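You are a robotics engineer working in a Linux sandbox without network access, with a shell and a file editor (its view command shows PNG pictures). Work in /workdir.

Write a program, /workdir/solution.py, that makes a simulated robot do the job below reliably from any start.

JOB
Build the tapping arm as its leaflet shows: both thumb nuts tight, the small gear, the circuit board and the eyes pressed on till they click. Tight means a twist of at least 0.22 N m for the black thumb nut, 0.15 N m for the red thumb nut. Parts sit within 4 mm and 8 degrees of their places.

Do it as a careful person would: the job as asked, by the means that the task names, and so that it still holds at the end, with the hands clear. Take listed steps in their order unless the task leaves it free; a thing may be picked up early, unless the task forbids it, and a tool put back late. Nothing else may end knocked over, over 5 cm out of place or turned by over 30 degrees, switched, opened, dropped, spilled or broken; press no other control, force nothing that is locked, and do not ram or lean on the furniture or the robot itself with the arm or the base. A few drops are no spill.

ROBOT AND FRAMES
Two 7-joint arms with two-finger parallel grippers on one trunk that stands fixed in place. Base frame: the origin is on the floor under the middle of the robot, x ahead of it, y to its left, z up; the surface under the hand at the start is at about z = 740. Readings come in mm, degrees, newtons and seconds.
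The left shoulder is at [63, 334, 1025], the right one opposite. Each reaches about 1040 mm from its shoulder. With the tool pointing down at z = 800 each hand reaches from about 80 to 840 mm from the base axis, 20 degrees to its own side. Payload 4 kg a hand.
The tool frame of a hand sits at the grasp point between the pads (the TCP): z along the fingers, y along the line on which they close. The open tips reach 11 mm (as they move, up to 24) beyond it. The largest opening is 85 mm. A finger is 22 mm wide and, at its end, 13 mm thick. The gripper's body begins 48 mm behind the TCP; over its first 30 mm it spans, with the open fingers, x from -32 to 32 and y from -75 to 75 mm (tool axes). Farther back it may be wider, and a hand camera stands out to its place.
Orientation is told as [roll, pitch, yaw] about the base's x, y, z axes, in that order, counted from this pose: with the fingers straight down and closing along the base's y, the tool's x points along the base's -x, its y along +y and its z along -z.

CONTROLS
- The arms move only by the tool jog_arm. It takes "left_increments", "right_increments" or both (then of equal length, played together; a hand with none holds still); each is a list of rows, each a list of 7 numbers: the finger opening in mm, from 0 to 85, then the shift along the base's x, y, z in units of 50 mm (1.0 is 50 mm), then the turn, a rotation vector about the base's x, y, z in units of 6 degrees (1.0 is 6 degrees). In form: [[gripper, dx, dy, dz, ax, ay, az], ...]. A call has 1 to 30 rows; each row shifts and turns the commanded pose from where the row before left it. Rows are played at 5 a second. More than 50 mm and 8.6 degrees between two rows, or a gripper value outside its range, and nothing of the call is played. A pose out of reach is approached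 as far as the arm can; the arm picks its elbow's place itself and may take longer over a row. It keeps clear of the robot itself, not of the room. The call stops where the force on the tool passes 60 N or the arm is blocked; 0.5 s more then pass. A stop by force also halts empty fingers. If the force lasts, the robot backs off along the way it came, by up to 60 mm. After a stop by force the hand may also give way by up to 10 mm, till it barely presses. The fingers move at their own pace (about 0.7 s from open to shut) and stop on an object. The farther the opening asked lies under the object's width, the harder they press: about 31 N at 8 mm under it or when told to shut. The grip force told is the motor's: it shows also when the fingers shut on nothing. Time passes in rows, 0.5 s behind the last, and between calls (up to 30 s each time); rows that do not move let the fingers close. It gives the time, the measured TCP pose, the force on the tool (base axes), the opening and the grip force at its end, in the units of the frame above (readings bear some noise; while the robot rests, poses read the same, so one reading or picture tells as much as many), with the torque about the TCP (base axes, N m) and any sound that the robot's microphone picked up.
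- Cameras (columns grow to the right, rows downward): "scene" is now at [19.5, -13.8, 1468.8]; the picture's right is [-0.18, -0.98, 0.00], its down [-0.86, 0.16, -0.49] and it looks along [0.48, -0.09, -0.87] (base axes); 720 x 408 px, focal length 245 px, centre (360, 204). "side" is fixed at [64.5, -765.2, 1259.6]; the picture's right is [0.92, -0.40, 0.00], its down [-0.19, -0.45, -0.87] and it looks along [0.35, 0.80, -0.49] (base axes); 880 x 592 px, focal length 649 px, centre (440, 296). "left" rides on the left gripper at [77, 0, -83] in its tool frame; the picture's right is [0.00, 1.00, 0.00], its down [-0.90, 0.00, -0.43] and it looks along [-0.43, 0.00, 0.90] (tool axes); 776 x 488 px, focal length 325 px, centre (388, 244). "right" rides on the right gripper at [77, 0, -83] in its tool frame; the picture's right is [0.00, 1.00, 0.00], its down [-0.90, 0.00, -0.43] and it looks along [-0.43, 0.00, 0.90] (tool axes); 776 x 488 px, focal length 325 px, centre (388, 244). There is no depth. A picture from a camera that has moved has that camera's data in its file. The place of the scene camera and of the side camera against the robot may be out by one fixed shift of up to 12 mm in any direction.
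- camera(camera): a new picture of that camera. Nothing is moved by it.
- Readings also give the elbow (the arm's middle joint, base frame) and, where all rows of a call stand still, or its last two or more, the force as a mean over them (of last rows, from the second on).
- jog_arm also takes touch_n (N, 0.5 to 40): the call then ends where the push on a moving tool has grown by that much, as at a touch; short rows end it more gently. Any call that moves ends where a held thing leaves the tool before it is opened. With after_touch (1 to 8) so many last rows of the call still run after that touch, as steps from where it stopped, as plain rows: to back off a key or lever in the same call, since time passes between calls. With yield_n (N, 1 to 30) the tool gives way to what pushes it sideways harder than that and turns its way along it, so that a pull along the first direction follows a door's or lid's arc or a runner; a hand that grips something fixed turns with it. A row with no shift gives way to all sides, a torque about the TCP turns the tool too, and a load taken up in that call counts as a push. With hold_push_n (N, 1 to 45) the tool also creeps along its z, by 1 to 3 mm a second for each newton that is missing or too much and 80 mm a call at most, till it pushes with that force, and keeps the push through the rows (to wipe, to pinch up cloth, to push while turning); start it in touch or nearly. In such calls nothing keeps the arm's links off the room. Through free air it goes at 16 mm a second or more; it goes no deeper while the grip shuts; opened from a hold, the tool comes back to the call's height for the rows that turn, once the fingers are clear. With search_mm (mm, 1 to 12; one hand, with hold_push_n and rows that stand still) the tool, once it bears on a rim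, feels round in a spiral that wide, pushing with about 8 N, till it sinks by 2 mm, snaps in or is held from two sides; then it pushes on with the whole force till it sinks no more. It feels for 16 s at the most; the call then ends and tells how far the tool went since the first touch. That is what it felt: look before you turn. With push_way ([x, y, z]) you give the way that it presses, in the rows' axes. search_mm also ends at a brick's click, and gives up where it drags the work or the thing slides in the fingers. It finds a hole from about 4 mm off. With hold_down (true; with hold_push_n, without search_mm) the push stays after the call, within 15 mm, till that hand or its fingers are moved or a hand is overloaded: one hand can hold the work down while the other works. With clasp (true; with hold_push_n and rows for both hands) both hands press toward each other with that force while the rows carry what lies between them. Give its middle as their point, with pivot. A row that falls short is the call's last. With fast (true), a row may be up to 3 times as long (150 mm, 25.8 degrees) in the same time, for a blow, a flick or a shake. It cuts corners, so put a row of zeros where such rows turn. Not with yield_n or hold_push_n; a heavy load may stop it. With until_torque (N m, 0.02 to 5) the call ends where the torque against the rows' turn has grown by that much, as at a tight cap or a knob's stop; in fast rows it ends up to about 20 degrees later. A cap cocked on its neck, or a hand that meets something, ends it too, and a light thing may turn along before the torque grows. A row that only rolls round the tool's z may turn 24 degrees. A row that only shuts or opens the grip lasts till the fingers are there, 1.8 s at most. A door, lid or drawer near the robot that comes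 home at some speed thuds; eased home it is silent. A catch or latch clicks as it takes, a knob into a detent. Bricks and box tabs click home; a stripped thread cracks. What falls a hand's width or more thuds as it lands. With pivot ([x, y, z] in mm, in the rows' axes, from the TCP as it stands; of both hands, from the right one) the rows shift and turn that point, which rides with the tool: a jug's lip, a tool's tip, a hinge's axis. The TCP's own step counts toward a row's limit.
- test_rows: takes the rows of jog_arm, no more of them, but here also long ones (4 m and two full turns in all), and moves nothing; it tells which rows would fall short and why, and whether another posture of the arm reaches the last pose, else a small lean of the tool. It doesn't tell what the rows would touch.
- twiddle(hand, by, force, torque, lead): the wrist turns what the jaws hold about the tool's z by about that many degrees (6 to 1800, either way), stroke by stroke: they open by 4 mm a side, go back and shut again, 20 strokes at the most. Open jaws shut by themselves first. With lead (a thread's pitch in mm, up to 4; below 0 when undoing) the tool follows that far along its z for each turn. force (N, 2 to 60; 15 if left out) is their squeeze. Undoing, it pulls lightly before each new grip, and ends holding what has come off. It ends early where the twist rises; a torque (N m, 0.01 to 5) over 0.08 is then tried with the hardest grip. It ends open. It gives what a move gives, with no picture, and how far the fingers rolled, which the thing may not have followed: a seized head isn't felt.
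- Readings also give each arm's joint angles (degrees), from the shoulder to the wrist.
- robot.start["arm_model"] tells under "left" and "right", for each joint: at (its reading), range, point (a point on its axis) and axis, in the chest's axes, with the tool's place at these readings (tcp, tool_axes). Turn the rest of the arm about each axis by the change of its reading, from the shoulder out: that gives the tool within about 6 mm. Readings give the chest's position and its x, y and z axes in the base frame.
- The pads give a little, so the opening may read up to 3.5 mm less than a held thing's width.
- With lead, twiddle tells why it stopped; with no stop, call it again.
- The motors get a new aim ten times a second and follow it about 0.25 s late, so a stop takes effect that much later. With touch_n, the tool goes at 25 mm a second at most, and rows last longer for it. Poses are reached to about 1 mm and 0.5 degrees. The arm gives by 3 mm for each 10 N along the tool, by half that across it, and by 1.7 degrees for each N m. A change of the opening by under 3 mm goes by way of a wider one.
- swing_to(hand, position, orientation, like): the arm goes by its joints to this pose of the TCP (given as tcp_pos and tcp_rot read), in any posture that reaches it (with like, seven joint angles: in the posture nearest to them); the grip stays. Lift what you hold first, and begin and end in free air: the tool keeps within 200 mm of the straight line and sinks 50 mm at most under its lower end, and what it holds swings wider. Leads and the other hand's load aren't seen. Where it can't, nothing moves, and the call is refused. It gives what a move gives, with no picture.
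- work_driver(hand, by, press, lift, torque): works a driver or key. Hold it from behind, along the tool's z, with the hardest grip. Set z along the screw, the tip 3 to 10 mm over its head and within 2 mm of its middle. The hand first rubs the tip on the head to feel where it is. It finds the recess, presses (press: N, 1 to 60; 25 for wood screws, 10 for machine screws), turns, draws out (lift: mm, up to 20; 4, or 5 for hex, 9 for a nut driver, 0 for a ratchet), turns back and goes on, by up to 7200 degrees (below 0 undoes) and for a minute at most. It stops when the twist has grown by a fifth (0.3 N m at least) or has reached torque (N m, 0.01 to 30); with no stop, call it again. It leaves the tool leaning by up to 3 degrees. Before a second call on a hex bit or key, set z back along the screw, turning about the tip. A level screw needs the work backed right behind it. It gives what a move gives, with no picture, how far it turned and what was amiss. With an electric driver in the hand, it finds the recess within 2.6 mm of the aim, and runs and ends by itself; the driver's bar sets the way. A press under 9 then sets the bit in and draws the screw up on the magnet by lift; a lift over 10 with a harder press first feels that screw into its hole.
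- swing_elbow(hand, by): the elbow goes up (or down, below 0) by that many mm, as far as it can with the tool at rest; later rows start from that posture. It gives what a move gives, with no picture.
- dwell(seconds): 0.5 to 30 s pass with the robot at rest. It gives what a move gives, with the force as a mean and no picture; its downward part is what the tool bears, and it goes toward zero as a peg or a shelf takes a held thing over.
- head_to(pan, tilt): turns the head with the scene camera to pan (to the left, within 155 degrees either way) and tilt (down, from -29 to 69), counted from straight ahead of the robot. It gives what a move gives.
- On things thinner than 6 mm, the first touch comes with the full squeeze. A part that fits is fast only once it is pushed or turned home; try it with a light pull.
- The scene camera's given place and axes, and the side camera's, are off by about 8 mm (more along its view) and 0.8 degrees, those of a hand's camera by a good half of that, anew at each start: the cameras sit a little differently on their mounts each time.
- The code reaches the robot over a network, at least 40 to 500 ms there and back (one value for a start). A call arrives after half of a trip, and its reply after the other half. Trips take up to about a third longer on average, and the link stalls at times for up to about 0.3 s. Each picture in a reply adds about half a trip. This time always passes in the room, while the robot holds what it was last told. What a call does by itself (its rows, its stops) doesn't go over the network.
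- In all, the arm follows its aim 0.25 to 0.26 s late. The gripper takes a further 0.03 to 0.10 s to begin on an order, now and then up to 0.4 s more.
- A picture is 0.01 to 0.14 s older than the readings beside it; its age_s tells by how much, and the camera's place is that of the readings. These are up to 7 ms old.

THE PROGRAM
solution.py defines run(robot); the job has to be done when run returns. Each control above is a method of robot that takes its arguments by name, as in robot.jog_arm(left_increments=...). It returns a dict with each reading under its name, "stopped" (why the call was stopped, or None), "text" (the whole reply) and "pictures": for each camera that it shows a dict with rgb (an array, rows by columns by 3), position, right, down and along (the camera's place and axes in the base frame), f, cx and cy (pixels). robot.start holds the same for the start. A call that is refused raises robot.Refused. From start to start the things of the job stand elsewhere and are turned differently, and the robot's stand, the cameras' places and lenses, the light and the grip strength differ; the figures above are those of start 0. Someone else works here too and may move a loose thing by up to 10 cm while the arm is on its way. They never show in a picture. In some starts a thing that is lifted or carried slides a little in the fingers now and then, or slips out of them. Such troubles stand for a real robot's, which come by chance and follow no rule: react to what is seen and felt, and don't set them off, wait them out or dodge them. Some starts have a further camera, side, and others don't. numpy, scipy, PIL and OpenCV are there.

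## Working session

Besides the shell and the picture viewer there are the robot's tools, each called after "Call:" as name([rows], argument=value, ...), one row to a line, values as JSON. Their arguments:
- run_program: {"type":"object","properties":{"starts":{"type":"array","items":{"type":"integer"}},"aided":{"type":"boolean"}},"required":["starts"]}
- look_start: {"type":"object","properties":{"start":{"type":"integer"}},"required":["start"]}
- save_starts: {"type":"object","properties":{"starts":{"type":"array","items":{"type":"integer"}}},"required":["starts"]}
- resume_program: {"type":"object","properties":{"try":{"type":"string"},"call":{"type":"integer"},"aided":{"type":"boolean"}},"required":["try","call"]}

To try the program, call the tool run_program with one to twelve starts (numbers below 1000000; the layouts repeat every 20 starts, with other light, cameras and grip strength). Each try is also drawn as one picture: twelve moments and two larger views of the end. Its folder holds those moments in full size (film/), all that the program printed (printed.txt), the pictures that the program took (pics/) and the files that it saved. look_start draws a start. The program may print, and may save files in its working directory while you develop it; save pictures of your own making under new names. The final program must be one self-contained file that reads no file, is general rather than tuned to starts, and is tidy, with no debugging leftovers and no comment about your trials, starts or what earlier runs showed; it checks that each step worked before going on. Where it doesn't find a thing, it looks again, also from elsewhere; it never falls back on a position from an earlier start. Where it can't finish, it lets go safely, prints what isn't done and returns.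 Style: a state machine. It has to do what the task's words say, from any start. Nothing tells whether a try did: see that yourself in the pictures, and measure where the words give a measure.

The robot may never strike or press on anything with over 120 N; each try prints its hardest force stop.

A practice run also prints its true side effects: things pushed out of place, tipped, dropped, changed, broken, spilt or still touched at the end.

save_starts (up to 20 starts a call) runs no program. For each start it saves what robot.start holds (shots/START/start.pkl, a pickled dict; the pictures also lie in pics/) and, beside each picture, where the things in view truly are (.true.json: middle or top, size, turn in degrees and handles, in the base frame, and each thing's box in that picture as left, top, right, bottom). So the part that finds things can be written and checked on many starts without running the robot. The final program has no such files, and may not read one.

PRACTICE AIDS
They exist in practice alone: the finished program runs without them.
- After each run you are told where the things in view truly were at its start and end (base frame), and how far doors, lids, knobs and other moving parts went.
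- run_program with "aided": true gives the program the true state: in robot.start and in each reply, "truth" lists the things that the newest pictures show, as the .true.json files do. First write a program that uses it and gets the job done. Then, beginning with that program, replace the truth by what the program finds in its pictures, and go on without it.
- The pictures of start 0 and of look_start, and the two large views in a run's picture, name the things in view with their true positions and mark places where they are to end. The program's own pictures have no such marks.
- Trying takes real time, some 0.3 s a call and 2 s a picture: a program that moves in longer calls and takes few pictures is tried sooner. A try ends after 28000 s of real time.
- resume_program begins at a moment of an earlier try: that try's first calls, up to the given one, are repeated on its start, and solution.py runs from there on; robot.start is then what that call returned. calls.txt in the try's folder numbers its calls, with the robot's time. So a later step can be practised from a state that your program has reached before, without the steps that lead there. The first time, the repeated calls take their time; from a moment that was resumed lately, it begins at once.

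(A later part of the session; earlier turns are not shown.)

```bash
cd /workdir && cat src/00_head.py src/10_geom.py src/20_kit.py
```

```text
import dataclasses
import functools
import itertools
import math
import re

import cv2
import numpy as np
from scipy.optimize import linear_sum_assignment
from scipy.spatial.transform import Rotation
# --------------------------------------------------------------------------
# Frames and solids (mm and degrees; a pose is a 4 x 4 matrix)
# --------------------------------------------------------------------------

def pose(position=(0, 0, 0), axes=None, yaw=0.0):
    T = np.eye(4)
    c, s = math.cos(math.radians(yaw)), math.sin(math.radians(yaw))
    T[:3, :3] = [[c, -s, 0], [s, c, 0], [0, 0, 1]] if axes is None else axes
    T[:3, 3] = position
    return T


def turn(rotation_vector):
    return Rotation.from_rotvec(np.radians(rotation_vector)).as_matrix()


def turn_between(A, B):
    """Rotation vector (base axes) that takes the axes of pose A to those of B."""
    return np.degrees(Rotation.from_matrix(B[:3, :3] @ A[:3, :3].T).as_rotvec())


def inverse(T):
    return pose(-T[:3, :3].T @ T[:3, 3], T[:3, :3].T)


def apply(T, points):
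    return np.asarray(points, float) @ T[:3, :3].T + T[:3, 3]


def shifted(T, by):
    return pose(T[:3, 3] + by, T[:3, :3])


def nudged(T, six):
    """T after a shift (first three) and a turn (last three) in its own axes."""
    return T @ pose(six[:3], turn(six[3:]))


def yaw_of(T):
    return math.degrees(math.atan2(T[1, 0], T[0, 0]))


def tilt_of(T):
    return math.degrees(math.acos(np.clip(T[2, 2], -1, 1)))


def wrap(angle, period=360.0):
    return (angle + period / 2) % period - period / 2


def unit(v):
    v = np.asarray(v, float)
    return v / np.maximum(np.linalg.norm(v, axis=-1, keepdims=True), 1e-9)


def circle(radius, centre=(0, 0)):
    count = int(np.clip(radius * 5 + 0.37, 20, 64))
    a = np.arange(count) * 2 * np.pi / count
    return np.c_[np.cos(a), np.sin(a)] * radius + centre


def rectangle(length, width, centre=(0, 0)):
    return np.array([[-1, -1], [1, -1], [1, 1], [-1, 1]]) * [length / 2, width / 2] + centre


def star(teeth, tip, root, tip_share, root_share):
    """Outline of a gear or a thumb nut, with a tooth on the x axis."""
    a = np.array([-tip_share / 2, tip_share / 2, 0.5 - root_share / 2, 0.5 + root_share / 2])
    a = (np.arange(teeth)[:, None] + a).ravel() * 2 * np.pi / teeth
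    return np.c_[np.cos(a), np.sin(a)] * np.tile([tip, tip, root, root], teeth)[:, None]


def along_outline(outline, z, step):
    """Points on a closed outline at height z, their tangents and outward normals."""
    points, tangents = [], []
    for a, b in zip(outline, np.roll(outline, -1, 0)):
        count = max(1, int(np.linalg.norm(b - a) / step + 0.37))
        points.append(a + (b - a) * ((np.arange(count) + 0.5) / count)[:, None])
        tangents.append(np.tile(unit(b - a), (count, 1)))
    p, t = np.vstack(points), np.vstack(tangents)
    zero = np.zeros(len(p))
    return np.c_[p, zero + z], np.c_[t, zero], np.c_[t[:, 1], -t[:, 0], zero]


class Solid:
    """An upright box or cylinder. `edges` names those that show in a picture:
    t for the top rim, b for the bottom rim, s for the sides."""

    def __init__(self, round_, centre, half, colour, edges):
        self.round, self.colour, self.edges = round_, colour, edges
        self.centre, self.half = np.array(centre, float), np.array(half, float)

    def outline(self):
        if self.round:
            return circle(self.half[0], self.centre[:2])
        return rectangle(*(2 * self.half[:2]), self.centre[:2])

    def corners(self):
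        rim = self.outline()
        return np.vstack([np.c_[rim, np.full(len(rim), self.centre[2] + s * self.half[2])]
                          for s in (-1, 1)])

    def distance(self, points):
        """Signed distance of points from the surface."""
        p = points - self.centre
        if self.round:
            q = np.stack([np.hypot(p[..., 0], p[..., 1]), np.abs(p[..., 2])], -1) - self.half[1:]
        else:
            q = np.abs(p) - self.half
        return np.sqrt((np.maximum(q, 0) ** 2).sum(-1)) + np.minimum(q.max(-1), 0)

    def hides(self, points, eye, swell):
        """Which points the solid, grown by `swell`, hides from the eye."""
        p, d, half = points - self.centre, eye - points, self.half + swell
        d = np.where(np.abs(d) < 1e-9, 1e-9, d)
        ta, tb = (-half - p) / d, (half - p) / d
        enter, leave = np.minimum(ta, tb).max(1), np.maximum(ta, tb).min(1)
        if self.round:
            a, b = (d[:, :2] ** 2).sum(1), (p[:, :2] * d[:, :2]).sum(1)
            root = np.sqrt(np.maximum(b * b - a * ((p[:, :2] ** 2).sum(1) - half[0] ** 2), 0))
            enter, leave = np.maximum(enter, (-b - root) / a), np.minimum(leave, (-b + root) / a)
        return (leave > np.maximum(enter, 0)) & (enter < 1)


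def box(length, width, z0, z1, colour, at=(0, 0), edges="tbs"):
    return Solid(False, (*at, (z0 + z1) / 2), (length / 2, width / 2, (z1 - z0) / 2), colour, edges)


def cylinder(diameter, z0, z1, colour, at=(0, 0), edges="tbs"):
    radius = diameter / 2
    return Solid(True, (*at, (z0 + z1) / 2), (radius, radius, (z1 - z0) / 2), colour, edges)


class Shape:
    """Solids plus marks: level outlines (holes, labels, teeth) as (outline, z)."""

    def __init__(self, solids, marks=(), step=1.5):
        self.solids, self.step = solids, step
        self.corners = np.vstack([s.corners for s in solids])
        self.low, self.high = self.corners.min(0), self.corners.max(0)
        self.radius = np.hypot(*self.corners[:, :2].T).max()
        self.middle = (self.low + self.high) / 2
        rims = []
        for s in solids:
            for key, side in (("t", 1), ("b", -1)):
                if key in s.edges:
                    p, t, out = along_outline(s.outline(), s.centre[2] + side * s.half[2], step)
                    rims.append((p, t, 0.3 * (out - [0, 0, side])))
        for outline, z in marks:
            p, t, _ = along_outline(outline, z, step)
            rims.append((p, t, np.tile([0, 0, 0.3], (len(p), 1))))
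        self.rims = rims

    def edges(self, eye):
        """Edge points as seen from the eye, their tangents, and a point just off each."""
        found = list(self.rims)
        for s in self.solids:
            if "s" not in s.edges:
                continue
            feet = s.outline()
            if s.round:
                way = eye[:2] - s.centre[:2]
                spread = math.acos(min(1.0, s.half[0] / max(np.linalg.norm(way), 1e-9)))
                a = math.atan2(way[1], way[0]) + np.array([spread, -spread])
                feet = s.centre[:2] + s.half[0] * np.c_[np.cos(a), np.sin(a)]
            count = max(1, int(2 * s.half[2] / self.step + 0.37))
            z = s.centre[2] + s.half[2] * ((2 * np.arange(count) + 1) / count - 1)
            p = np.c_[np.repeat(feet, count, 0), np.tile(z, len(feet))]
            found.append((p, np.tile([0.0, 0, 1], (len(p), 1)), 0.3 * unit((p - s.centre) * [1, 1, 0])))
        p, t, off = (np.vstack(column) for column in zip(*found))
        return p, t, p + off

    def underside(self):
        """Points all over the bottom of each solid."""
        grid = np.mgrid[self.low[0]:self.high[0]:4, self.low[1]:self.high[1]:4].reshape(2, -1).T
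        layers = [(s, np.c_[grid, np.full(len(grid), s.centre[2] - s.half[2])]) for s in self.solids]
        return np.vstack([self.corners[::2]] + [points[s.distance(points) < 0.1] for s, points in layers])

    def distance(self, points):
        return np.min([s.distance(points) for s in self.solids], 0)

    def hides(self, points, eye, swell=0.0):
        return np.any([s.hides(points, eye, swell) for s in self.solids], 0)


def hidden(points, eye, bodies, swell=1.0):
    """Which points (base frame) lie behind the bodies, each a (shape, pose)."""
    behind = np.zeros(len(points), bool)
    for shape, T in bodies:
        behind |= shape.hides(apply(inverse(T), points), apply(inverse(T), eye), swell)
    return behind


# --------------------------------------------------------------------------
# The kit and the workplace. Every shape stands on z = 0 of its own frame.
# --------------------------------------------------------------------------

TABLE = 740.0
PLATE = 18.0
POST, FORK, ELBOW, CUP = (-65, 20), (5, 20), (45, 20), (90, -40)
MOTOR_BAY, BATTERY_BAY, SOCKET = (-65, -17), (12, -40), (80, 48)
POST_TOP = 92.0


def cradle(at, length, width, gap, top, wall=2.7):
    stub = (length - gap) / 2
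    ends = [box(wall, width + 2 * wall, PLATE, top, "black", (at[0] + s * (length + wall) / 2, at[1]))
            for s in (-1, 1)]
    return ends + [box(stub, wall, PLATE, top, "black",
                       (at[0] + s * (gap + stub) / 2, at[1] + r * (width + wall) / 2))
                   for s in (-1, 1) for r in (-1, 1)]


BASE = Shape([
    box(240, 140, 0, 17.4, "grey", edges="t"),
    cylinder(8, PLATE, 89, "steel", POST, "s"), cylinder(6, 89, POST_TOP, "steel", POST, ""),
    box(9.3, 31.5, PLATE, 57.4, "black", FORK),
    *(box(9.3, 4.7, 57.4, 66, "black", (FORK[0], FORK[1] + s * 13.4)) for s in (-1, 1)),
    box(43, 14, PLATE, 21.5, "black", SOCKET), cylinder(32, PLATE, 33, "purple", CUP),
    *cradle(MOTOR_BAY, 42, 22, 23, 25.5), *cradle(BATTERY_BAY, 50, 28, 26.5, 24.7)], step=2.0)

LEAFLET = Shape([box(197 - front, 420, 0, min(265, (front + 9) / 0.545), "paper", (front / 2, 0))
                 for front in range(0, 150, 6)])
FACE = Shape([box(302, 420, -1, 0, "paper", (151, 0), "t")], step=4.0)
FACE_ON_LEAFLET = pose((-96, 0, 0), turn([0, -61.4, 0]))

BLOCK = Shape([box(36, 36, 0, 40, "brown")], [(circle(6), 40)])

# What stands round the bench, seen from the bench's near left corner.
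BENCH_DEPTH = 486
BENCH = Shape([box(BENCH_DEPTH, 1500, -1, 0, "wood", (BENCH_DEPTH / 2, -750), "t")], step=6.0)
SURROUNDINGS = Shape([
    box(430, 600, 0, 88, "white", (255, 324)), cylinder(206, 0, 188, "green", (245, 200)),
    box(430, 300, 0, 340, "white", (255, 520)), box(180, 700, 0, 92, "black", (396, -1146)),
    box(180, 600, 0, 112, "black", (396, -1186)), box(60, 600, 0, 520, "white", (460, -1236)),
    box(230, 600, 0, 10, "black", (148, -1146)), box(100, 2600, 0, 900, "white", (BENCH_DEPTH + 50, -400))])


class Grip:
    """Jaws `width` apart at `point`, closing along `across` (None: any way),
    their tips `floor` above the part's underside."""

    def __init__(self, width, floor, across=None, point=(0, 0)):
        self.width, self.floor, self.across, self.point = width, floor, across, np.array(point, float)


class Kind:
    """A sort of part. It serves as well after a turn by `period` (0: any turn)."""

    def __init__(self, shape, period, grips, teeth=0):
        self.shape, self.period, self.grips, self.teeth = shape, period, grips, teeth


def washer(diameter, height, hole, colour, floor):
    shape = Shape([cylinder(diameter, 0, height, colour)], [(circle(hole), height)], 1.0)
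    return Kind(shape, 0, [Grip(diameter, floor)])


def toothed(outline, height, hole, colour, floor):
    radii = np.hypot(*outline.T)
    marks = [(outline, height), (circle(hole), height)]
    shape = Shape([cylinder(1.6 * radii.max() + 0.4 * radii.min(), 0, height, colour, edges="")], marks, 1.0)
    return Kind(shape, 0, [Grip(2 * radii.max() - 0.5, floor)], len(outline) // 4)


KINDS = {
    "motor": Kind(Shape([box(40, 20, 0, 25, "blue"), cylinder(12, 25, 27, "steel", edges="t"),
                         cylinder(5, 27, 39, "steel", edges="ts")], step=1.0),
                  180, [Grip(40, 10, 0), Grip(20, 10, 90)]),
    "battery": Kind(Shape([box(48, 26, 0, 19, "yellow"), box(38, 18, 18.9, 19.1, "black", edges="t")], step=1.0),
                    180, [Grip(26, 8.5, 90), Grip(48, 8.5, 0)]),
    "board": Kind(Shape([box(50, 26, 0, 8.3, "green"), box(12, 12, 8.3, 9.7, "black", edges="t"),
                         *(cylinder(5, 8.3, 12, "white", (s * 16, 0), "") for s in (-1, 1))], step=1.0),
                  180, [Grip(26, 2, 90), Grip(50, 2, 0)]),
    "small gear": toothed(star(18, 10.9, 9, 0.3, 0.3), 13, 2.4, "red", 3),
    "spacer": washer(21, 29, 4.4, "orange", 14),
    "big gear": toothed(star(42, 25.4, 23.1, 0.3, 0.3), 10, 4.1, "white", 2),
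    "upper arm": Kind(Shape([box(110, 20, 0, 13, "teal"), *(cylinder(28, 0, 13, "teal", (s * 55, 0)) for s in (-1, 1)),
                             cylinder(6, 13, 38, "steel", (55, 0), "s")], [(circle(4.6, (-55, 0)), 13)], 1.0),
                      360, [Grip(20, 2, 90, (-27, 0)), Grip(20, 2, 90, (-8, 0))]),
    "ring": washer(24, 9, 4.4, "brass", 2),
    "black nut": toothed(star(8, 17, 13.9, 0.23, 0.37), 14, 4.4, "black", 3),
    "forearm": Kind(Shape([box(75, 20, 0, 14, "white"), cylinder(26, 0, 14, "white", (-37.5, 0)),
                           cylinder(25, 0, 14, "white", (37.5, 0)), box(18, 52, 0, 13, "white", (7.5, 0)),
                           cylinder(22.4, 13.9, 14.1, "purple", (37.5, 0), "t"),
                           *(cylinder(4.5, 13, 20, "steel", (7.5, s * 17), "") for s in (-1, 1))],
                          [(circle(3.4, (-37.5, 0)), 14), (circle(5.5, (37.5, 0)), 14)], 1.0),
                    360, [Grip(20, 2, 90, (-15.4, 0)), Grip(52, 2, 90, (7.5, 0))]),
    "tapper": Kind(Shape([cylinder(16, 66, 90, "purple"), cylinder(10, 0, 66, "steel", edges="s")], step=1.0),
                   0, [Grip(16, 70)]),
    "red nut": toothed(star(8, 13, 10.7, 0.22, 0.34), 12, 3.4, "red", 3),
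    "eye": Kind(Shape([cylinder(17, 0, 8, "white", edges="bs"), cylinder(13, 8, 12.5, "white", edges=""),
                       cylinder(9.4, 12.5, 13.4, "black", edges="t")], step=1.0), 0, [Grip(17, 2.5)]),
}


@dataclasses.dataclass(eq=False)
class Step:
    """A part and its seat on its parent. Its guide begins `entry` above the seat. It is pressed
    till it `clicks`, or its thread takes `thread` above the seat and is turned up to `torque`."""

    name: str
    parent: str
    seat: np.ndarray
    entry: float
    clicks: bool = False
    thread: float = 0.0
    lead: float = 0.0
    torque: float = 0.0


STEPS = [
    Step("battery", "base", pose((*BATTERY_BAY, PLATE)), 7),
    Step("motor", "base", pose((*MOTOR_BAY, PLATE)), 7.5),
    Step("board", "base", pose((*SOCKET, PLATE)), 3.5, clicks=True),
    Step("small gear", "motor", pose((0, 0, 27.5)), 11.5, clicks=True),
    Step("spacer", "base", pose((*POST, PLATE)), 74),
    Step("big gear", "base", pose((*POST, 47)), 45),
    Step("upper arm", "base", pose((POST[0] + 55, POST[1], 57.5)), 34.5),
    Step("ring", "base", pose((*POST, 71)), 21),
    Step("black nut", "base", pose((*POST, 80)), 12, thread=7, lead=1.25, torque=0.3),
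    Step("forearm", "upper arm", pose((55, 0, 13.3), yaw=-53.13) @ pose((37.5, 0, 0)), 25),
    Step("tapper", "forearm", pose((37.5, 0, -52)), 66),
    Step("red nut", "upper arm", pose((55, 0, 27.5)), 10.5, thread=6, lead=1.0, torque=0.21),
    Step("eye", "forearm", pose((7.5, 17, 14)), 6, clicks=True),
    Step("eye", "forearm", pose((7.5, -17, 14)), 6, clicks=True),
]
```

```bash
cd /workdir && cat src/30_space.py src/35_plan.py src/40_arm.py
```

```text
# --------------------------------------------------------------------------
# Where a hand can be. A stance is (x, y, z, yaw, lean): the fingers close along
# a level line and lean about it.
# --------------------------------------------------------------------------

SIDES = {"left": 1, "right": -1}
UPPER_ARM, LOWER_ARM, HAND_LENGTH = 421.0, 314.0, 309.5
MARGINS = (1.5, 3, 5, 8, 12, 20)
UP = np.array([0, 0, 1.0, 0, 0])


def tool_axes(stances):
    stances = np.asarray(stances, float)
    turns = Rotation.from_euler("yz", stances[..., [4, 3]], degrees=True)
    return turns.as_matrix() * [-1, 1, -1]


def tool_pose(stance):
    return pose(stance[:3], tool_axes(stance))


def stance_of(tool, near_yaw):
    yaw = near_yaw + wrap(math.degrees(math.atan2(-tool[0, 1], tool[1, 1])) - near_yaw)
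    return np.r_[tool[:3, 3], yaw, math.degrees(math.atan2(tool[2, 0], -tool[2, 2]))]


def tip_reach(opening):
    """How far the finger tips stand beyond the TCP."""
    return math.sqrt(57.0 ** 2 - (opening / 2 - 5.7) ** 2) - 32.65


def skin(xs, ys, zs, step):
    axes = [np.linspace(a, b, max(2, math.ceil((b - a) / step) + 1)) for a, b in (xs, ys, zs)]
    grid = np.stack(np.meshgrid(*axes), -1).reshape(-1, 3)
    return grid[((grid == grid.min(0)) | (grid == grid.max(0))).any(1)]


def finger_boxes(opening):
    reach, half = tip_reach(opening), opening / 2
    one = [((-11, 11), (half, half + 14), (reach - 38, reach)),
           ((-20, 20), (half + 2, half + 30), (reach - 60, reach - 36)),
           ((-14, 14), (max(half + 30, 45), max(half + 34, 72)), (-80, -18))]
    return one + [(xs, (-ys[1], -ys[0]), zs) for xs, ys, zs in one]


HAND_BOXES = [((-32, 32), (-45, 45), (-80, -48)), ((-60, -35), (-30, 30), (-105, -70)),
              ((55, 105), (-20, 20), (-108, -62)), ((30, 85), (-47, 47), (-150, -122))]
WRIST = np.vstack([np.c_[circle(46), np.full(64, z)][::3] for z in range(-80, -370, -20)])


@functools.lru_cache(None)
def hand_points(opening):
    """Points on the hand (tool frame), and which of them are on the finger ends."""
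    boxes = finger_boxes(opening)
    points = np.vstack([skin(*b, 4 if k % 3 == 0 else 7) for k, b in enumerate(boxes)]
                       + [skin(*b, 9) for b in HAND_BOXES] + [WRIST])
    return points, points[:, 2] > tip_reach(opening) - 35


def shoulder_of(side):
    return np.array([60.0, 330.0 * SIDES[side], 1025.0])


def wrist_from_shoulder(side, stances):
    stances = np.asarray(stances, float)
    return stances[..., :3] - HAND_LENGTH * tool_axes(stances)[..., 2] - shoulder_of(side)


def twist_of(side, stances):
    """Roll of the last joint with the elbow up; its stops lie near 0 and 360."""
    way = wrist_from_shoulder(side, stances)
    return np.asarray(stances)[..., 3] - np.degrees(np.arctan2(way[..., 1], way[..., 0]))


def unwound(side, stances):
    """The same stances, with the yaw counted so that it lies between the stops."""
    stances = np.array(stances, float)
    stances[..., 3] -= 360 * (twist_of(side, stances) // 360)
    return stances


def strain(side, stances, slack=0.0):
    """0 for easy stances, more toward the arm's limits, infinite beyond them."""
    way = wrist_from_shoulder(side, stances)
    span, spare = np.linalg.norm(way, axis=-1), 180 - np.abs(twist_of(side, stances) - 180)
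    cost = (np.clip((330 - span) / 75, 0, None) ** 2 + np.clip((span - 670) / 55, 0, None) ** 2
            + np.clip((45 - spare) / 35, 0, None) ** 2)
    possible = (span > 257 - slack) & (span < 727 + slack / 2) & (spare > 18 - 2 * slack) & (way[..., 0] > 40)
    return np.where(possible, cost, np.inf)


class Relief:
    """The heights of all that stands on and round the bench, a cell to the mm."""

    CORNER, SIZE = np.array([-100, -1000]), np.array([1400, 2000])

    def __init__(self, bodies):
        corners = [apply(T, solid.corners) for shape, T in bodies for solid in shape.solids]
        self.patches = sorted(((c[:, 2].max(), c[:, :2]) for c in corners), key=lambda patch: patch[0])
        self.grown = {}

    def heights(self, points, margin):
        """The highest thing within `margin` of each point, seen from above."""
        if margin not in self.grown:
            cells = np.zeros(self.SIZE[::-1], np.uint16)
            for top, outline in self.patches:
                wide = (outline[:, None] + margin * circle(1.0)).reshape(-1, 2) - self.CORNER
                cv2.fillConvexPoly(cells, cv2.convexHull(np.rint(wide).astype(np.int32)), int(top * 10))
            self.grown[margin] = cells
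        cell = np.clip((points[..., :2] - self.CORNER + 0.5).astype(int), 0, self.SIZE - 1)
        return self.grown[margin][cell[..., 1], cell[..., 0]] / 10

    def clearance(self, stances, opening, load=None, margins=MARGINS):
        """For each stance the widest of the margins that hand and load keep."""
        stances = np.atleast_2d(stances)
        local, on_finger = hand_points(round(opening))
        if load is not None:
            local, on_finger = np.vstack([local, load]), np.r_[on_finger, np.zeros(len(load), bool)]
        points = local @ tool_axes(stances).transpose(0, 2, 1) + stances[:, None, :3]
        widest = np.zeros(len(stances))
        open_ = np.flatnonzero((points[..., 2] - np.where(on_finger, 0.5, 6)).min(1) > TABLE)
        for margin in margins:
            gap = np.where(on_finger, 0.5, min(margin, 10))
            open_ = open_[(points[open_, :, 2] - gap > self.heights(points[open_], margin)).all(1)]
            widest[open_] = margin
        return widest


def between(a, b, step=15.0):
    count = math.ceil(max(np.linalg.norm((b - a)[:3]), 1.8 * abs(b[3] - a[3]), 3 * abs(b[4] - a[4])) / step)
    return np.linspace(a, b, count + 2)


def at_height(stance, z):
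    return np.r_[stance[:2], z, stance[3:]]


def find_route(side, start, goal, relief, opening, load=None, lowest=0.0):
    """Stances up, across and down to the goal that keep clear of everything, or None."""
    middle = (start + goal) / 2
    nearer = shoulder_of(side)[0] + 260
    bends = [[]] + [[np.r_[middle[0] - back, middle[1:]]] for back in (70, 140, -70)]
    bends += [[np.r_[max(nearer, s[0] - back), s[1:]] for s in (start, goal)] for back in (100, 200)]
    bends += [[np.r_[start[:3], goal[3:]]], [np.r_[goal[:3], start[3:]]]]
    bends += [[np.r_[x, s[1:]], np.r_[x, s[1:3], goal[3:]], np.r_[x, goal[1:]]]
              for s in (start, middle) for x in (nearer + 40, nearer + 140, nearer + 260)]
    floor = max(min(start[2], goal[2]), lowest)
    slack = next((s for s in (5, 10, 20) if np.isfinite(strain(side, start, s - 2))), 40)
    options = [(rise + 45 * k ** 0.5, floor + rise, bend) for k, bend in enumerate(bends)
               for rise in (0, 20, 40, 65, 90, 120, 160, 220, 290)]
    for margin in (20, 8, 3):
        for _, z, bend in sorted(options, key=lambda option: option[0]):
            legs = [at_height(start, max(z, start[2])), *(at_height(b, z) for b in bend),
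                    at_height(goal, max(z, goal[2]))]
            stances = np.vstack([between(a, b) for a, b in zip(legs, legs[1:])])
            if not np.isfinite(strain(side, stances, slack)).all():
                continue
            if all(relief.clearance(part, opening, load, (margin,)).all() for part in (stances[::4], stances)):
                return legs + [goal]
    return None


# --------------------------------------------------------------------------
# Choosing a hand and a grasp
# --------------------------------------------------------------------------

LEANS = (0, 8, -8, 16, -16, 24, -24, 32, 40)
PLAY_AT_PICK, PLAY_AT_PLACE = 12.0, 8.0
CRAMP = {0: np.inf, 1.5: 6.0, 3: 2.5, 5: 1.2, 8: 0.6, 12: 0.25, 20: 0.0}


@dataclasses.dataclass
class Grasp:
    cost: float
    side: str
    grip: Grip
    pick: np.ndarray
    place: np.ndarray


def grip_stance(grip, T, yaw, lean):
    """The stance in which the jaws hold the upright part at T."""
    a = math.radians(lean)
    pinch = apply(T, [*grip.point, grip.floor + 11 * abs(math.sin(a)) + 12 * math.cos(a)])
    along = tool_axes([0, 0, 0, yaw, lean])[:, 2]
    return np.r_[pinch - (tip_reach(grip.width) - 12) * along, yaw, lean]


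def grip_options(side, kind, grip, T, lean, relief, play):
    """Stances for this grip, and what each costs."""
    if grip.across is None:
        yaws = yaw_of(T) + np.arange(0, 360, 15)
    else:
        yaws = yaw_of(T) + grip.across + np.array([-90, 90])
    stances = unwound(side, [grip_stance(grip, T, yaw, lean) for yaw in yaws])
    cost = strain(side, stances) + strain(side, stances + 55 * UP)
    easy = np.isfinite(cost)
    if easy.any():
        cost[easy] += [CRAMP[m] for m in relief.clearance(stances[easy], grip.width + play)]
    if grip.across is not None and lean:
        points, on_finger = hand_points(round(grip.width))
        for k, stance in enumerate(stances):
            if kind.shape.distance(apply(inverse(T) @ tool_pose(stance), points[~on_finger])).min() < 5:
                cost[k] = np.inf
    return stances, cost


def grasps(kind, source, target, relief, leans=LEANS, sides=SIDES):
    """All ways to carry a part from `source` to `target`, the best first."""
    found = []
    for side, (rank, grip), lean in itertools.product(sides, enumerate(kind.grips), leans):
        picks, pick_cost = grip_options(side, kind, grip, source, lean, relief, PLAY_AT_PICK)
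        if not np.isfinite(pick_cost).any():
            continue
        places, place_cost = grip_options(side, kind, grip, target, lean, relief, PLAY_AT_PLACE)
        cost = pick_cost[:, None] + place_cost + np.abs(picks[:, None, 3] - places[:, 3]) / 400
        if kind.period == 360:
            cost[0, 1] = cost[1, 0] = np.inf
        cost += abs(lean) / 10 + 0.5 * rank + max(0, -SIDES[side] * source[1, 3]) / 120
        for i, j in zip(*np.unravel_index(np.argsort(cost, None)[:3], cost.shape)):
            if np.isfinite(cost[i, j]):
                found.append(Grasp(cost[i, j], side, grip, picks[i], places[j]))
    return sorted(found, key=lambda grasp: grasp.cost)


def centred(held, grip):
    """A part's pose in the tool frame, once the closing jaws have drawn it to their middle."""
    if grip.across is not None:
        across = held[:3, :3] @ [math.cos(math.radians(grip.across)), math.sin(math.radians(grip.across)), 0]
        askew = np.degrees(np.cross(across, [0, np.sign(across[1]), 0]))
        held = held @ pose((*grip.point, 0)) @ pose(axes=turn(askew @ held[:3, :3])) @ pose((*-grip.point, 0))
    return shifted(held, (0, -apply(held, (*grip.point, grip.floor))[1], 0))


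def delivery(kind, held, goal, near_yaw):
    """The stance, with about that yaw, in which the held part comes to stand at the goal."""
    angle = near_yaw - stance_of(goal @ inverse(held), near_yaw)[3]
    if kind.period:
        angle = kind.period * round(angle / kind.period)
    stance = stance_of(goal @ pose(yaw=angle) @ inverse(held), near_yaw)
    stance[:3] += goal[:3, 3] - (tool_pose(stance) @ held)[:3, 3]
    return stance


def free_spots(part, seat, relief, bench, count=5):
    """Poses on the open bench where a part can be set down to be taken anew."""
    grid = apply(bench, np.array([(x, y, 0) for x in range(40, 330, 15) for y in range(-820, -40, 15)]))
    spots = []
    for margin in (part.shape.radius + 35, part.shape.radius + 20, part.shape.radius + 8):
        free = grid[(relief.heights(grid, margin) == 0) & (grid[:, 0] > bench[0, 3] + part.shape.radius + 10)]
        far = np.linalg.norm(free - seat[:3, 3], axis=1) + 2 * np.abs(free[:, 0] - 480)
        for point in free[np.argsort(far)]:
            if len(spots) < count and all(np.linalg.norm(point - spot) > 60 for spot in spots):
                spots.append(point)
    turns = (0, 90, 180, 270) if part.kind.period == 360 else (0, 90) if part.kind.period else (0,)
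    return [pose(spot, yaw=yaw_of(seat) + turn_) for spot in spots for turn_ in turns]


# --------------------------------------------------------------------------
# Choosing where to look from
# --------------------------------------------------------------------------

LENS = np.array([77.0, 0, -83])
SIGHT = unit([-0.3, 0, 0.95])


def viewpoints(side, target, distance, relief, screens, aside=0.0):
    """Stances from which the hand's camera sees the target from that far, the best first.
    The target lies `aside` from the picture's middle."""
    stances = np.array([(0, 0, 0, yaw, lean) for yaw in range(0, 360, 20)
                        for lean in (-30, -18, -6, 6, 18, 30, 42)], float)
    axes = tool_axes(stances)
    sight = distance * SIGHT + [0, aside, 0]
    stances[:, :3] = target - axes @ (LENS + sight)
    stances = unwound(side, stances)
    cost = strain(side, stances) + np.abs(stances[:, 4] - 10) / 25
    easy = np.isfinite(cost) & ~hidden(target - axes @ sight, target, screens, 15)
    easy[easy] = relief.clearance(stances[easy], 85, margins=(20,)) > 0
    return stances[easy][np.argsort(cost[easy])]


# --------------------------------------------------------------------------
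# Moving an arm
# --------------------------------------------------------------------------

class Arm:
    """One arm. Every move starts from the measured pose, so no error builds up."""

    def __init__(self, link, side):
        self.link, self.side = link, side
        self.opening = min(85.0, self.width)

    def reading(self, name):
        return self.link.readings[f"{self.side}_{name}"]

    @property
    def width(self):
        return self.reading("width")

    @property
    def tool(self):
        axes = Rotation.from_euler("xyz", self.reading("tcp_rot"), degrees=True).as_matrix()
        return pose(self.reading("tcp_pos"), axes * [-1, 1, -1])

    @property
    def stance(self):
        stance = stance_of(self.tool, 0.0)
        twist = 180 - SIDES[self.side] * self.reading("joint angles")[6]
        return stance_of(self.tool, stance[3] + twist - twist_of(self.side, stance))

    def rows(self, stances, pace):
        """Rows along straight legs through the stances; long legs ease in and out."""
        rows, aim, start = [], self.tool, self.stance
        for end in stances:
            goal = tool_pose(end)
            angle = max(np.hypot(*(end - start)[3:]), np.linalg.norm(turn_between(aim, goal)))
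            count = max(1, math.ceil(np.linalg.norm(goal[:3, 3] - aim[:3, 3]) / pace), math.ceil(angle / 7.8))
            eased = pace > 15 and count > 1
            shares = np.cumsum([0.3, 0.7] + [1] * (count - 1) + [0.7, 0.3] if eased else [1] * count)
            for share in shares / shares[-1]:
                ahead = tool_pose(start + (end - start) * share)
                rows.append([self.opening, *(ahead[:3, 3] - aim[:3, 3]) / 50, *turn_between(aim, ahead) / 6])
                aim = ahead
            start = end
        return rows

    def play(self, rows, **options):
        """Plays the rows; tells why they stopped, if they did."""
        for k in range(0, len(rows), 30):
            chunk = [[float(value) for value in row] for row in rows[k:k + 30]]
            stopped = self.link.call("jog_arm", **{f"{self.side}_increments": chunk}, **options)["stopped"]
            if stopped:
                return stopped
        return None

    def still(self, count=1):
        return [[self.opening, 0, 0, 0, 0, 0, 0]] * count

    def move(self, *stances, opening=None, pace=40.0, rest=0, **options):
        if opening is not None:
            self.opening = float(np.clip(opening, 0, 85))
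        return self.play(self.rows(stances, pace) + self.still(rest), **options)

    def shift(self, by, pace=20.0, **options):
        """A plain shift that leaves the hand's turn alone."""
        count = max(1, math.ceil(np.linalg.norm(by) / pace))
        return self.play([[self.opening, *np.divide(by, 50 * count), 0, 0, 0]] * count, **options)

    def home_in(self, stance, tolerance=0.4, tries=4, **options):
        """Repeats a small move until the hand stands right, seen from above."""
        for _ in range(tries):
            stopped = self.move(stance, pace=8, **options)
            if stopped or np.hypot(*(self.stance - stance)[:2]) < tolerance:
                return stopped
        return None

    def set_jaws(self, opening):
        self.opening = float(np.clip(opening, 0, 85))
        self.play(self.still(2))

    def push(self, newtons, rows=5, **options):
        return self.play(self.still(rows), hold_push_n=newtons, push_way=[0, 0, -1], **options)


class Link:
    """The robot, its newest readings, and the sounds that it has heard."""

    def __init__(self, robot):
        self.robot, self.readings, self.sounds = robot, dict(robot.start), []

    def call(self, control, **arguments):
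        reply = getattr(self.robot, control)(**arguments)
        self.readings.update(reply)
        self.sounds += re.findall("[a-z]+", str(reply.get("heard") or ""))
        return reply
```

```bash
cd /workdir && cat src/50_view.py src/55_colour.py
```

```text
# --------------------------------------------------------------------------
# Pictures, and fitting shapes to their edges
# --------------------------------------------------------------------------

CAMERA_ON_TOOL = pose(LENS, [[0, -0.9028, -0.43], [1, 0, 0], [0, -0.43, 0.9028]])


class Camera:
    """What is known of one camera: how it is off on its mount, and how wood looks in it."""

    def __init__(self, name):
        self.name, self.mount, self.wood = name, pose(), None


class View:
    """One picture. `opening` is that of the jaws, if the camera rides on a hand."""

    def __init__(self, camera, picture, opening=None):
        self.camera, self.rgb = camera, np.asarray(picture["rgb"])
        axes = np.array([picture[key] for key in ("right", "down", "along")], float).T
        self.given = pose(picture["position"], Rotation.from_matrix(axes).as_matrix())
        self.focal, self.centre = float(picture["f"]), np.float32([picture["cx"], picture["cy"]]) - 0.5
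        self.size = np.array(self.rgb.shape[1::-1])
        self.open, self.maps = np.ones(self.rgb.shape[:2], np.float32), {}
        if opening is not None:
            for limits in finger_boxes(opening):
                corners = apply(inverse(CAMERA_ON_TOOL), list(itertools.product(*limits)))
                corners[:, 2] = np.maximum(corners[:, 2], 5)
                fill(self.open, self.pixels(apply(inverse(camera.mount), corners)), 0)

    @property
    def pose(self):
        return self.given @ self.camera.mount

    @property
    def eye(self):
        return self.pose[:3, 3]

    def slopes(self):
        soft = cv2.GaussianBlur(np.sqrt(self.rgb + np.float32(6)) * 20, (0, 0), 0.6)
        return cv2.Scharr(soft, -1, 1, 0) / 32, cv2.Scharr(soft, -1, 0, 1) / 32

    def pixels(self, local):
        scale = self.focal / np.maximum(local[..., 2], 1.0)
        return np.stack([local[..., k] * scale + self.centre[k] for k in (0, 1)], -1)

    def project(self, points):
        return self.pixels(apply(inverse(self.pose), points))

    def on_level(self, pixels, z):
        """Where the rays through the pixels meet the height z."""
        pixels = np.asarray(pixels, float)
        rays = np.concatenate([(pixels - self.centre) / self.focal, np.ones_like(pixels[..., :1])], -1)
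        rays = rays @ self.pose[:3, :3].T
        return self.eye + rays * (z - self.eye[2]) / np.minimum(rays[..., 2:], -1e-3)

    def shows(self, pixels, border=4):
        """Which pixels lie in the picture and beside the fingers."""
        cell = np.clip(np.rint(pixels), 0, self.size - 1).astype(int)
        inside = ((pixels > border) & (pixels < self.size - 1 - border)).all(-1)
        return inside & (self.open[cell[..., 1], cell[..., 0]] > 0)

    def nearest_edges(self, pixels, normals, reach):
        """How far along each normal the best edge lies, and how clear it is (0 to 1)."""
        steps = np.arange(-reach - 0.5, reach + 0.51, 0.5)
        grid = (pixels[:, None] + normals[:, None] * steps[:, None]).astype(np.float32)
        slope = sum(cv2.remap(self.slopes[k], grid, None, cv2.INTER_CUBIC) * normals[:, k, None, None]
                    for k in (0, 1))
        slope = np.linalg.norm(slope, axis=2)
        before, at, after = slope[:, :-2], slope[:, 1:-1], slope[:, 2:]
        merit = at * np.exp(-(steps[1:-1] / reach) ** 2) * ((at >= before) & (at >= after))
        best = np.arange(len(pixels)), merit.argmax(1)
        bend = np.minimum((before - 2 * at + after)[best], -1e-6)
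        offset = steps[1:-1][best[1]] + 0.25 * np.clip((before - after)[best] / bend, -2, 2)
        return offset, np.clip((at[best] - 1.5) / 5, 0, 1) * (merit[best] > 0)


def fill(image, pixels, value):
    hull = cv2.convexHull(np.rint(np.clip(pixels, -3000, 3000) * 16).astype(np.int32))
    cv2.fillConvexPoly(image, hull, value, shift=4)


def visible_edges(view, shape, T, others):
    """Points on the shape's edges (its own frame) that the view shows, and their tangents."""
    eye = apply(inverse(T), view.eye)
    points, tangents, beside = shape.edges(eye)
    keep = view.shows(view.project(apply(T, points)))
    keep &= np.linalg.norm(np.cross(unit(points - eye), tangents), axis=1) > 0.3
    keep[keep] = ~shape.hides(beside[keep], eye) & ~hidden(apply(T, beside[keep]), view.eye, others)
    return points[keep], tangents[keep]


def edge_terms(view, points, tangents, T, reach):
    """Offsets and weights of edge points, and how the offsets change with the shape's
    pose and with the camera's mount."""
    to_camera = inverse(view.pose) @ T
    local = apply(to_camera, points)
    pixels = view.pixels(local)
    normals = unit(view.pixels(apply(to_camera, points + 0.1 * tangents)) - pixels)[:, ::-1] * [1, -1]
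    offsets, clear = view.nearest_edges(pixels, normals, reach)
    by_point = np.c_[normals, -(normals * local[:, :2]).sum(1) / local[:, 2]] * view.focal / local[:, 2:]
    by_body = by_point @ to_camera[:3, :3]
    rates = np.c_[by_body, np.radians(np.cross(points, by_body)), -by_point, -np.radians(np.cross(local, by_point))]
    return offsets, clear / (1 + (offsets / (0.35 * reach)) ** 2) ** 2, rates


@dataclasses.dataclass
class Fit:
    """A fitted pose, the share of the edges that were found there, and how far each coordinate is in doubt."""

    pose: np.ndarray
    support: float
    doubt: np.ndarray


def nudges(**spans):
    """All combinations of the values given for the coordinates x, y, z, roll, pitch and yaw."""
    return np.array(list(itertools.product(*(spans.get(key, [0.0]) for key in ("x", "y", "z", "roll", "pitch", "yaw")))))


def fit_edges(views, shape, start, freedom, others=(), axes=np.eye(4), trials=nudges(),
              reaches=(4, 3, 3, 2, 2, 1.5, 1.5), mount_freedom=(0,) * 6):
    """Moves the shape till its edges lie on those in the views, and keeps the best of the trials.
    `freedom` tells how far it may be off in the six coordinates of `axes`, a frame on the shape.
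    With `mount_freedom` the camera is adjusted too."""
    sigma, back = np.r_[freedom, mount_freedom], inverse(axes)
    prior = np.diag(1 / np.maximum(sigma, 1e-4) ** 2)
    edges = [(view, *visible_edges(view, shape, start, others)) for view in views]
    edges = [(view, apply(back, p), t @ axes[:3, :3]) for view, p, t in edges if len(p) > 8]
    camera, best = views[0].camera, Fit(start, 0.0, sigma[:6])
    for trial in trials if edges else ():
        T, moved = nudged(start @ axes, trial), np.r_[trial, np.zeros(6)]
        for reach in reaches:
            offsets, weights, rates = map(np.concatenate, zip(*(edge_terms(*seen, T, reach) for seen in edges)))
            normal = rates.T * weights @ rates + prior
            step = np.linalg.solve(normal, rates.T @ (weights * offsets) - prior @ moved) * (sigma > 0)
            T, moved = nudged(T, step[:6]), moved + step
            if step[6:].any():
                camera.mount = nudged(camera.mount, step[6:])
        if weights.mean() > best.support:
            best = Fit(T @ back, weights.mean(), np.sqrt(np.diag(np.linalg.inv(normal)))[:6])
    return best


# --------------------------------------------------------------------------
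# Finding shapes by their colours. A tint is (log red/green, log blue/green,
# log brightness), counted from that of the bench's wood.
# --------------------------------------------------------------------------

USUAL_WOOD, COLOURLESS = np.array([0.28, -0.46]), np.array([-0.15, 0.26])
# The hue's direction from colourless, its tolerance, and the strength from which it counts.
HUES = {"red": (-10, 18, 0.45), "orange": (-54, 11, 0.6), "yellow": (-80, 12, 0.55), "brass": (-75, 12, 0.52),
        "green": (-135, 22, 0.3), "teal": (178, 20, 0.3), "blue": (118, 24, 0.22), "purple": (60, 20, 0.3),
        "brown": (-50, 16, 0.38), "wood": (-65, 15, 0.235)}


def ramp(values, zero, one):
    return np.clip((values - zero) / (one - zero), 0, 1)


def tints(rgb):
    red, green, blue = cv2.split(np.log(cv2.GaussianBlur(rgb.astype(np.float32), (0, 0), 0.6) + 4))
    return np.dstack([red - green, blue - green, (red + green + blue) / 3])


def learn_wood(views, around, reach):
    """Takes the camera's tint of wood from the bench round a place."""
    steps = np.linspace(-reach, reach, 60)
    points = np.array([(around[0] + x, around[1] + y, TABLE) for x in steps for y in steps])
    found = []
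    for view in views:
        pixels = view.project(points)
        found.append(tints(view.rgb)[tuple(np.rint(pixels[view.shows(pixels)]).astype(int).T[::-1])])
    found, wood = np.vstack(found), USUAL_WOOD
    for tolerance in (0.14, 0.1, 0.08, 0.08):
        alike = found[np.linalg.norm(found[:, :2] - wood[:2], axis=1) < tolerance]
        if len(alike) < 30:
            return False
        wood = np.median(alike[alike[:, 2] >= np.percentile(alike[:, 2], 20)], 0)
    views[0].camera.wood = wood
    return True


def likeness(view, colour):
    """For each pixel, how much it looks like that colour (0 to 1)."""
    if not view.maps:
        tint = tints(view.rgb) - view.camera.wood.astype(np.float32)
        a, b = cv2.split(tint[..., :2] - COLOURLESS.astype(np.float32))
        view.maps.update(hue=np.degrees(np.arctan2(b, a)), strength=np.hypot(a, b), light=tint[..., 2])
    maps = view.maps
    if colour not in maps:
        strength, light = maps["strength"], maps["light"]
        if colour in HUES:
            hue, tolerance, least = HUES[colour]
            like = ramp(np.abs(wrap(maps["hue"] - hue)), 1.5 * tolerance, 0.7 * tolerance)
            like *= ramp(strength, 0.8 * least, 1.2 * least) * (ramp(light, -0.7, -0.3) if colour == "wood" else 1)
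        elif colour == "paper":
            like = 1 - likeness(view, "wood")
        elif colour == "black":
            like = ramp(light, 0.15, -0.55) * ramp(strength + 0.25 * np.minimum(light + 0.8, 0), 0.3, 0.17)
        elif colour == "steel":
            like = ramp(strength, 0.65, 0.45)
        elif colour == "white":
            like = ramp(strength, 0.25, 0.14) * ramp(light, -0.8, -0.3)
        else:
            like = ramp(strength, 0.25, 0.14) * ramp(light, -1.3, -0.8) * ramp(light, 0.25, 0.05)
        maps[colour] = like.astype(np.float32) * view.open
    return maps[colour]


def painted_probes(view, shape, T, others):
    """Points on and round the shape's outline in the view. Gives (colour, points, weight) for each
    of its colours and, with a weight below zero, for the rim in which its main colour has to end."""
    corners = [apply(T, solid.corners) for solid in shape.solids]
    to_camera = inverse(view.pose)
    if apply(to_camera, np.vstack(corners))[:, 2].min() < 25:
        return []
    pixels = [view.pixels(apply(to_camera, c)) for c in corners]
    low, high = np.vstack(pixels).min(0), np.vstack(pixels).max(0)
    pitch = max(0.7, math.sqrt(np.prod(high - low)) / 22)
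    low, size = low - 6 * pitch, np.minimum((high - low) / pitch + 13, 200).astype(int)
    colours = list(dict.fromkeys(solid.colour for solid in shape.solids))
    fine = np.zeros(4 * size[::-1], np.uint8)
    for k in np.argsort([c[:, 2].max() for c in corners]):
        fill(fine, (pixels[k] - low) * 4 / pitch, 1 + colours.index(shape.solids[k].colour))
    label = fine[::4, ::4].copy()
    gap = cv2.distanceTransform((fine == 0).astype(np.uint8), cv2.DIST_L2, 3)[::4, ::4] / 4 - 1 / pitch
    label[(gap > 0) & (gap <= 3)] = 255
    cells = np.argwhere(label)
    points = view.on_level(low + pitch * cells[:, ::-1], apply(T, shape.solids[0].centre)[2])
    label, free = label[tuple(cells.T)], ~hidden(points, view.eye, others)
    shares = np.sqrt(np.bincount(label, minlength=256)[1:len(colours) + 1])
    groups = [(k + 1, colour, share) for k, (colour, share) in enumerate(zip(colours, shares / shares.sum()))]
    return [(colour, points[(label == k) & free], share / (label == k).sum())
            for k, colour, share in groups + [(255, colours[0], -1.0)] if (label == k).any()]


def border_probes(view, shape, T, others):
    """The like for a large flat sheet: points just within and just beyond its border."""
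    points, _, outward = along_outline(shape.solids[0].outline(), 0, 15)
    free = ~hidden(apply(T, points), view.eye, others)
    return [(shape.solids[0].colour, apply(T, np.vstack([(points - side * gap * outward)[free] for gap in (2, 6, 13)])),
             side / (3 * len(points))) for side in (1, -1)]


def sample(image, pixels):
    return cv2.remap(image, pixels.astype(np.float32), None, cv2.INTER_LINEAR)


def agreement(views, shape, T, shifts, others, probes):
    """For each shift of the shape: how well the colours agree, and the share that is in sight."""
    gain, seen = np.zeros((2, len(shifts))), np.zeros((2, len(shifts)))
    for view in views:
        to_camera = inverse(view.pose)
        moves = (shifts @ to_camera[:3, :3].T).astype(np.float32)[:, None]
        for colour, points, weight in probes(view, shape, T, others):
            if len(points):
                pixels = view.pixels(apply(to_camera, points).astype(np.float32) + moves)
                gain[int(weight < 0)] += weight * sample(likeness(view, colour), pixels).sum(1)
                seen[int(weight < 0)] += abs(weight) * sample(view.open, pixels).sum(1)
    return (gain / np.maximum(seen, 0.4)).sum(0), seen[0]


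def verdict(views, shape, T, others=()):
    """The agreement of colours with the shape just there, and the share of it that is in sight."""
    score, seen = agreement(views, shape, T, np.zeros((1, 3)), others, painted_probes)
    return score[0], seen[0]


def turned(T, angle):
    return pose(T[:3, 3], pose(yaw=angle)[:3, :3] @ T[:3, :3])


def match(views, shape, guess, reach, swing, others=(), depth=False, probes=painted_probes):
    """The best agreement of colours within `reach` mm and `swing` degrees of the guess, and its
    pose. With `depth` the shape may also come nearer to the camera or go farther from it."""
    step = min(15.0, 400 / shape.radius)
    grid = np.array([(x, y, 0) for x in np.linspace(-1, 1, 9) for y in np.linspace(-1, 1, 9)])
    if depth:
        grid = np.vstack([grid + k * unit(views[0].eye - guess[:3, 3]) for k in (0, -0.3, 0.3, -0.6, 0.6)])
    while True:
        options, count = [], math.ceil(swing / step - 0.01)
        for angle in step * np.arange(-count, count + 1):
            scores, _ = agreement(views, shape, turned(guess, angle), reach * grid, others, probes)
            options.append((scores.max(), shifted(turned(guess, angle), reach * grid[scores.argmax()])))
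        score, guess = max(options, key=lambda option: option[0])
        if reach < 4:
            return score, guess
        reach, swing, step = reach / 3, min(swing, 0.8 * step), step / 2.5


def patches(views, shape, z, low, high, count, screens=()):
    """Places at height z, between two corners, where the shape's main colour stands out most."""
    main = shape.solids[0]
    cell = main.half[:2].min() / 3
    xs, ys = (np.arange(a, b, cell) for a, b in zip(low, high))
    grid = np.stack(np.broadcast_arrays(xs[:, None], ys, z + main.centre[2] + main.half[2] / 2), -1)
    plan, seen = np.zeros((2, len(xs), len(ys)), np.float32)
    for view in views:
        pixels, free = view.project(grid), np.ones_like(view.open)
        for screen, T in screens:
            corners = apply(inverse(view.pose) @ T, screen.corners)
            fill(free, view.pixels(corners), 0)
        plan += sample(likeness(view, main.colour) * free, pixels)
        seen += sample(view.open * free, pixels)
    plan /= np.maximum(seen, 1)
    wide = shape.radius / cell + 1
    steps = np.arange(-int(wide) - 3, int(wide) + 4)
    far = np.hypot(steps[:, None], steps)
    core, rim = np.exp(-far / 3) * (far < wide - 1), (far > wide) & (far < wide + 3)
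    standing_out = cv2.filter2D(plan, -1, core / core.sum() - 1.6 * rim / rim.sum(), borderType=cv2.BORDER_REPLICATE)
    places = []
    while len(places) < count and standing_out.max() > 0.08:
        i, j = np.unravel_index(standing_out.argmax(), plan.shape)
        places.append(pose((xs[i], ys[j], z)))
        cv2.circle(standing_out, (int(j), int(i)), int(1.5 * wide), 0, -1)
    return places


def best_views(views, shape, T, others, count):
    """The views that show the place most fully and from nearest."""
    merits = [verdict([view], shape, T, others)[1] for view in views]
    order = np.argsort([-merit * (1 - np.linalg.norm(view.eye - T[:3, 3]) / 2000) for merit, view in zip(merits, views)])
    return [views[k] for k in order[:count] if merits[k] > 0.3]
```

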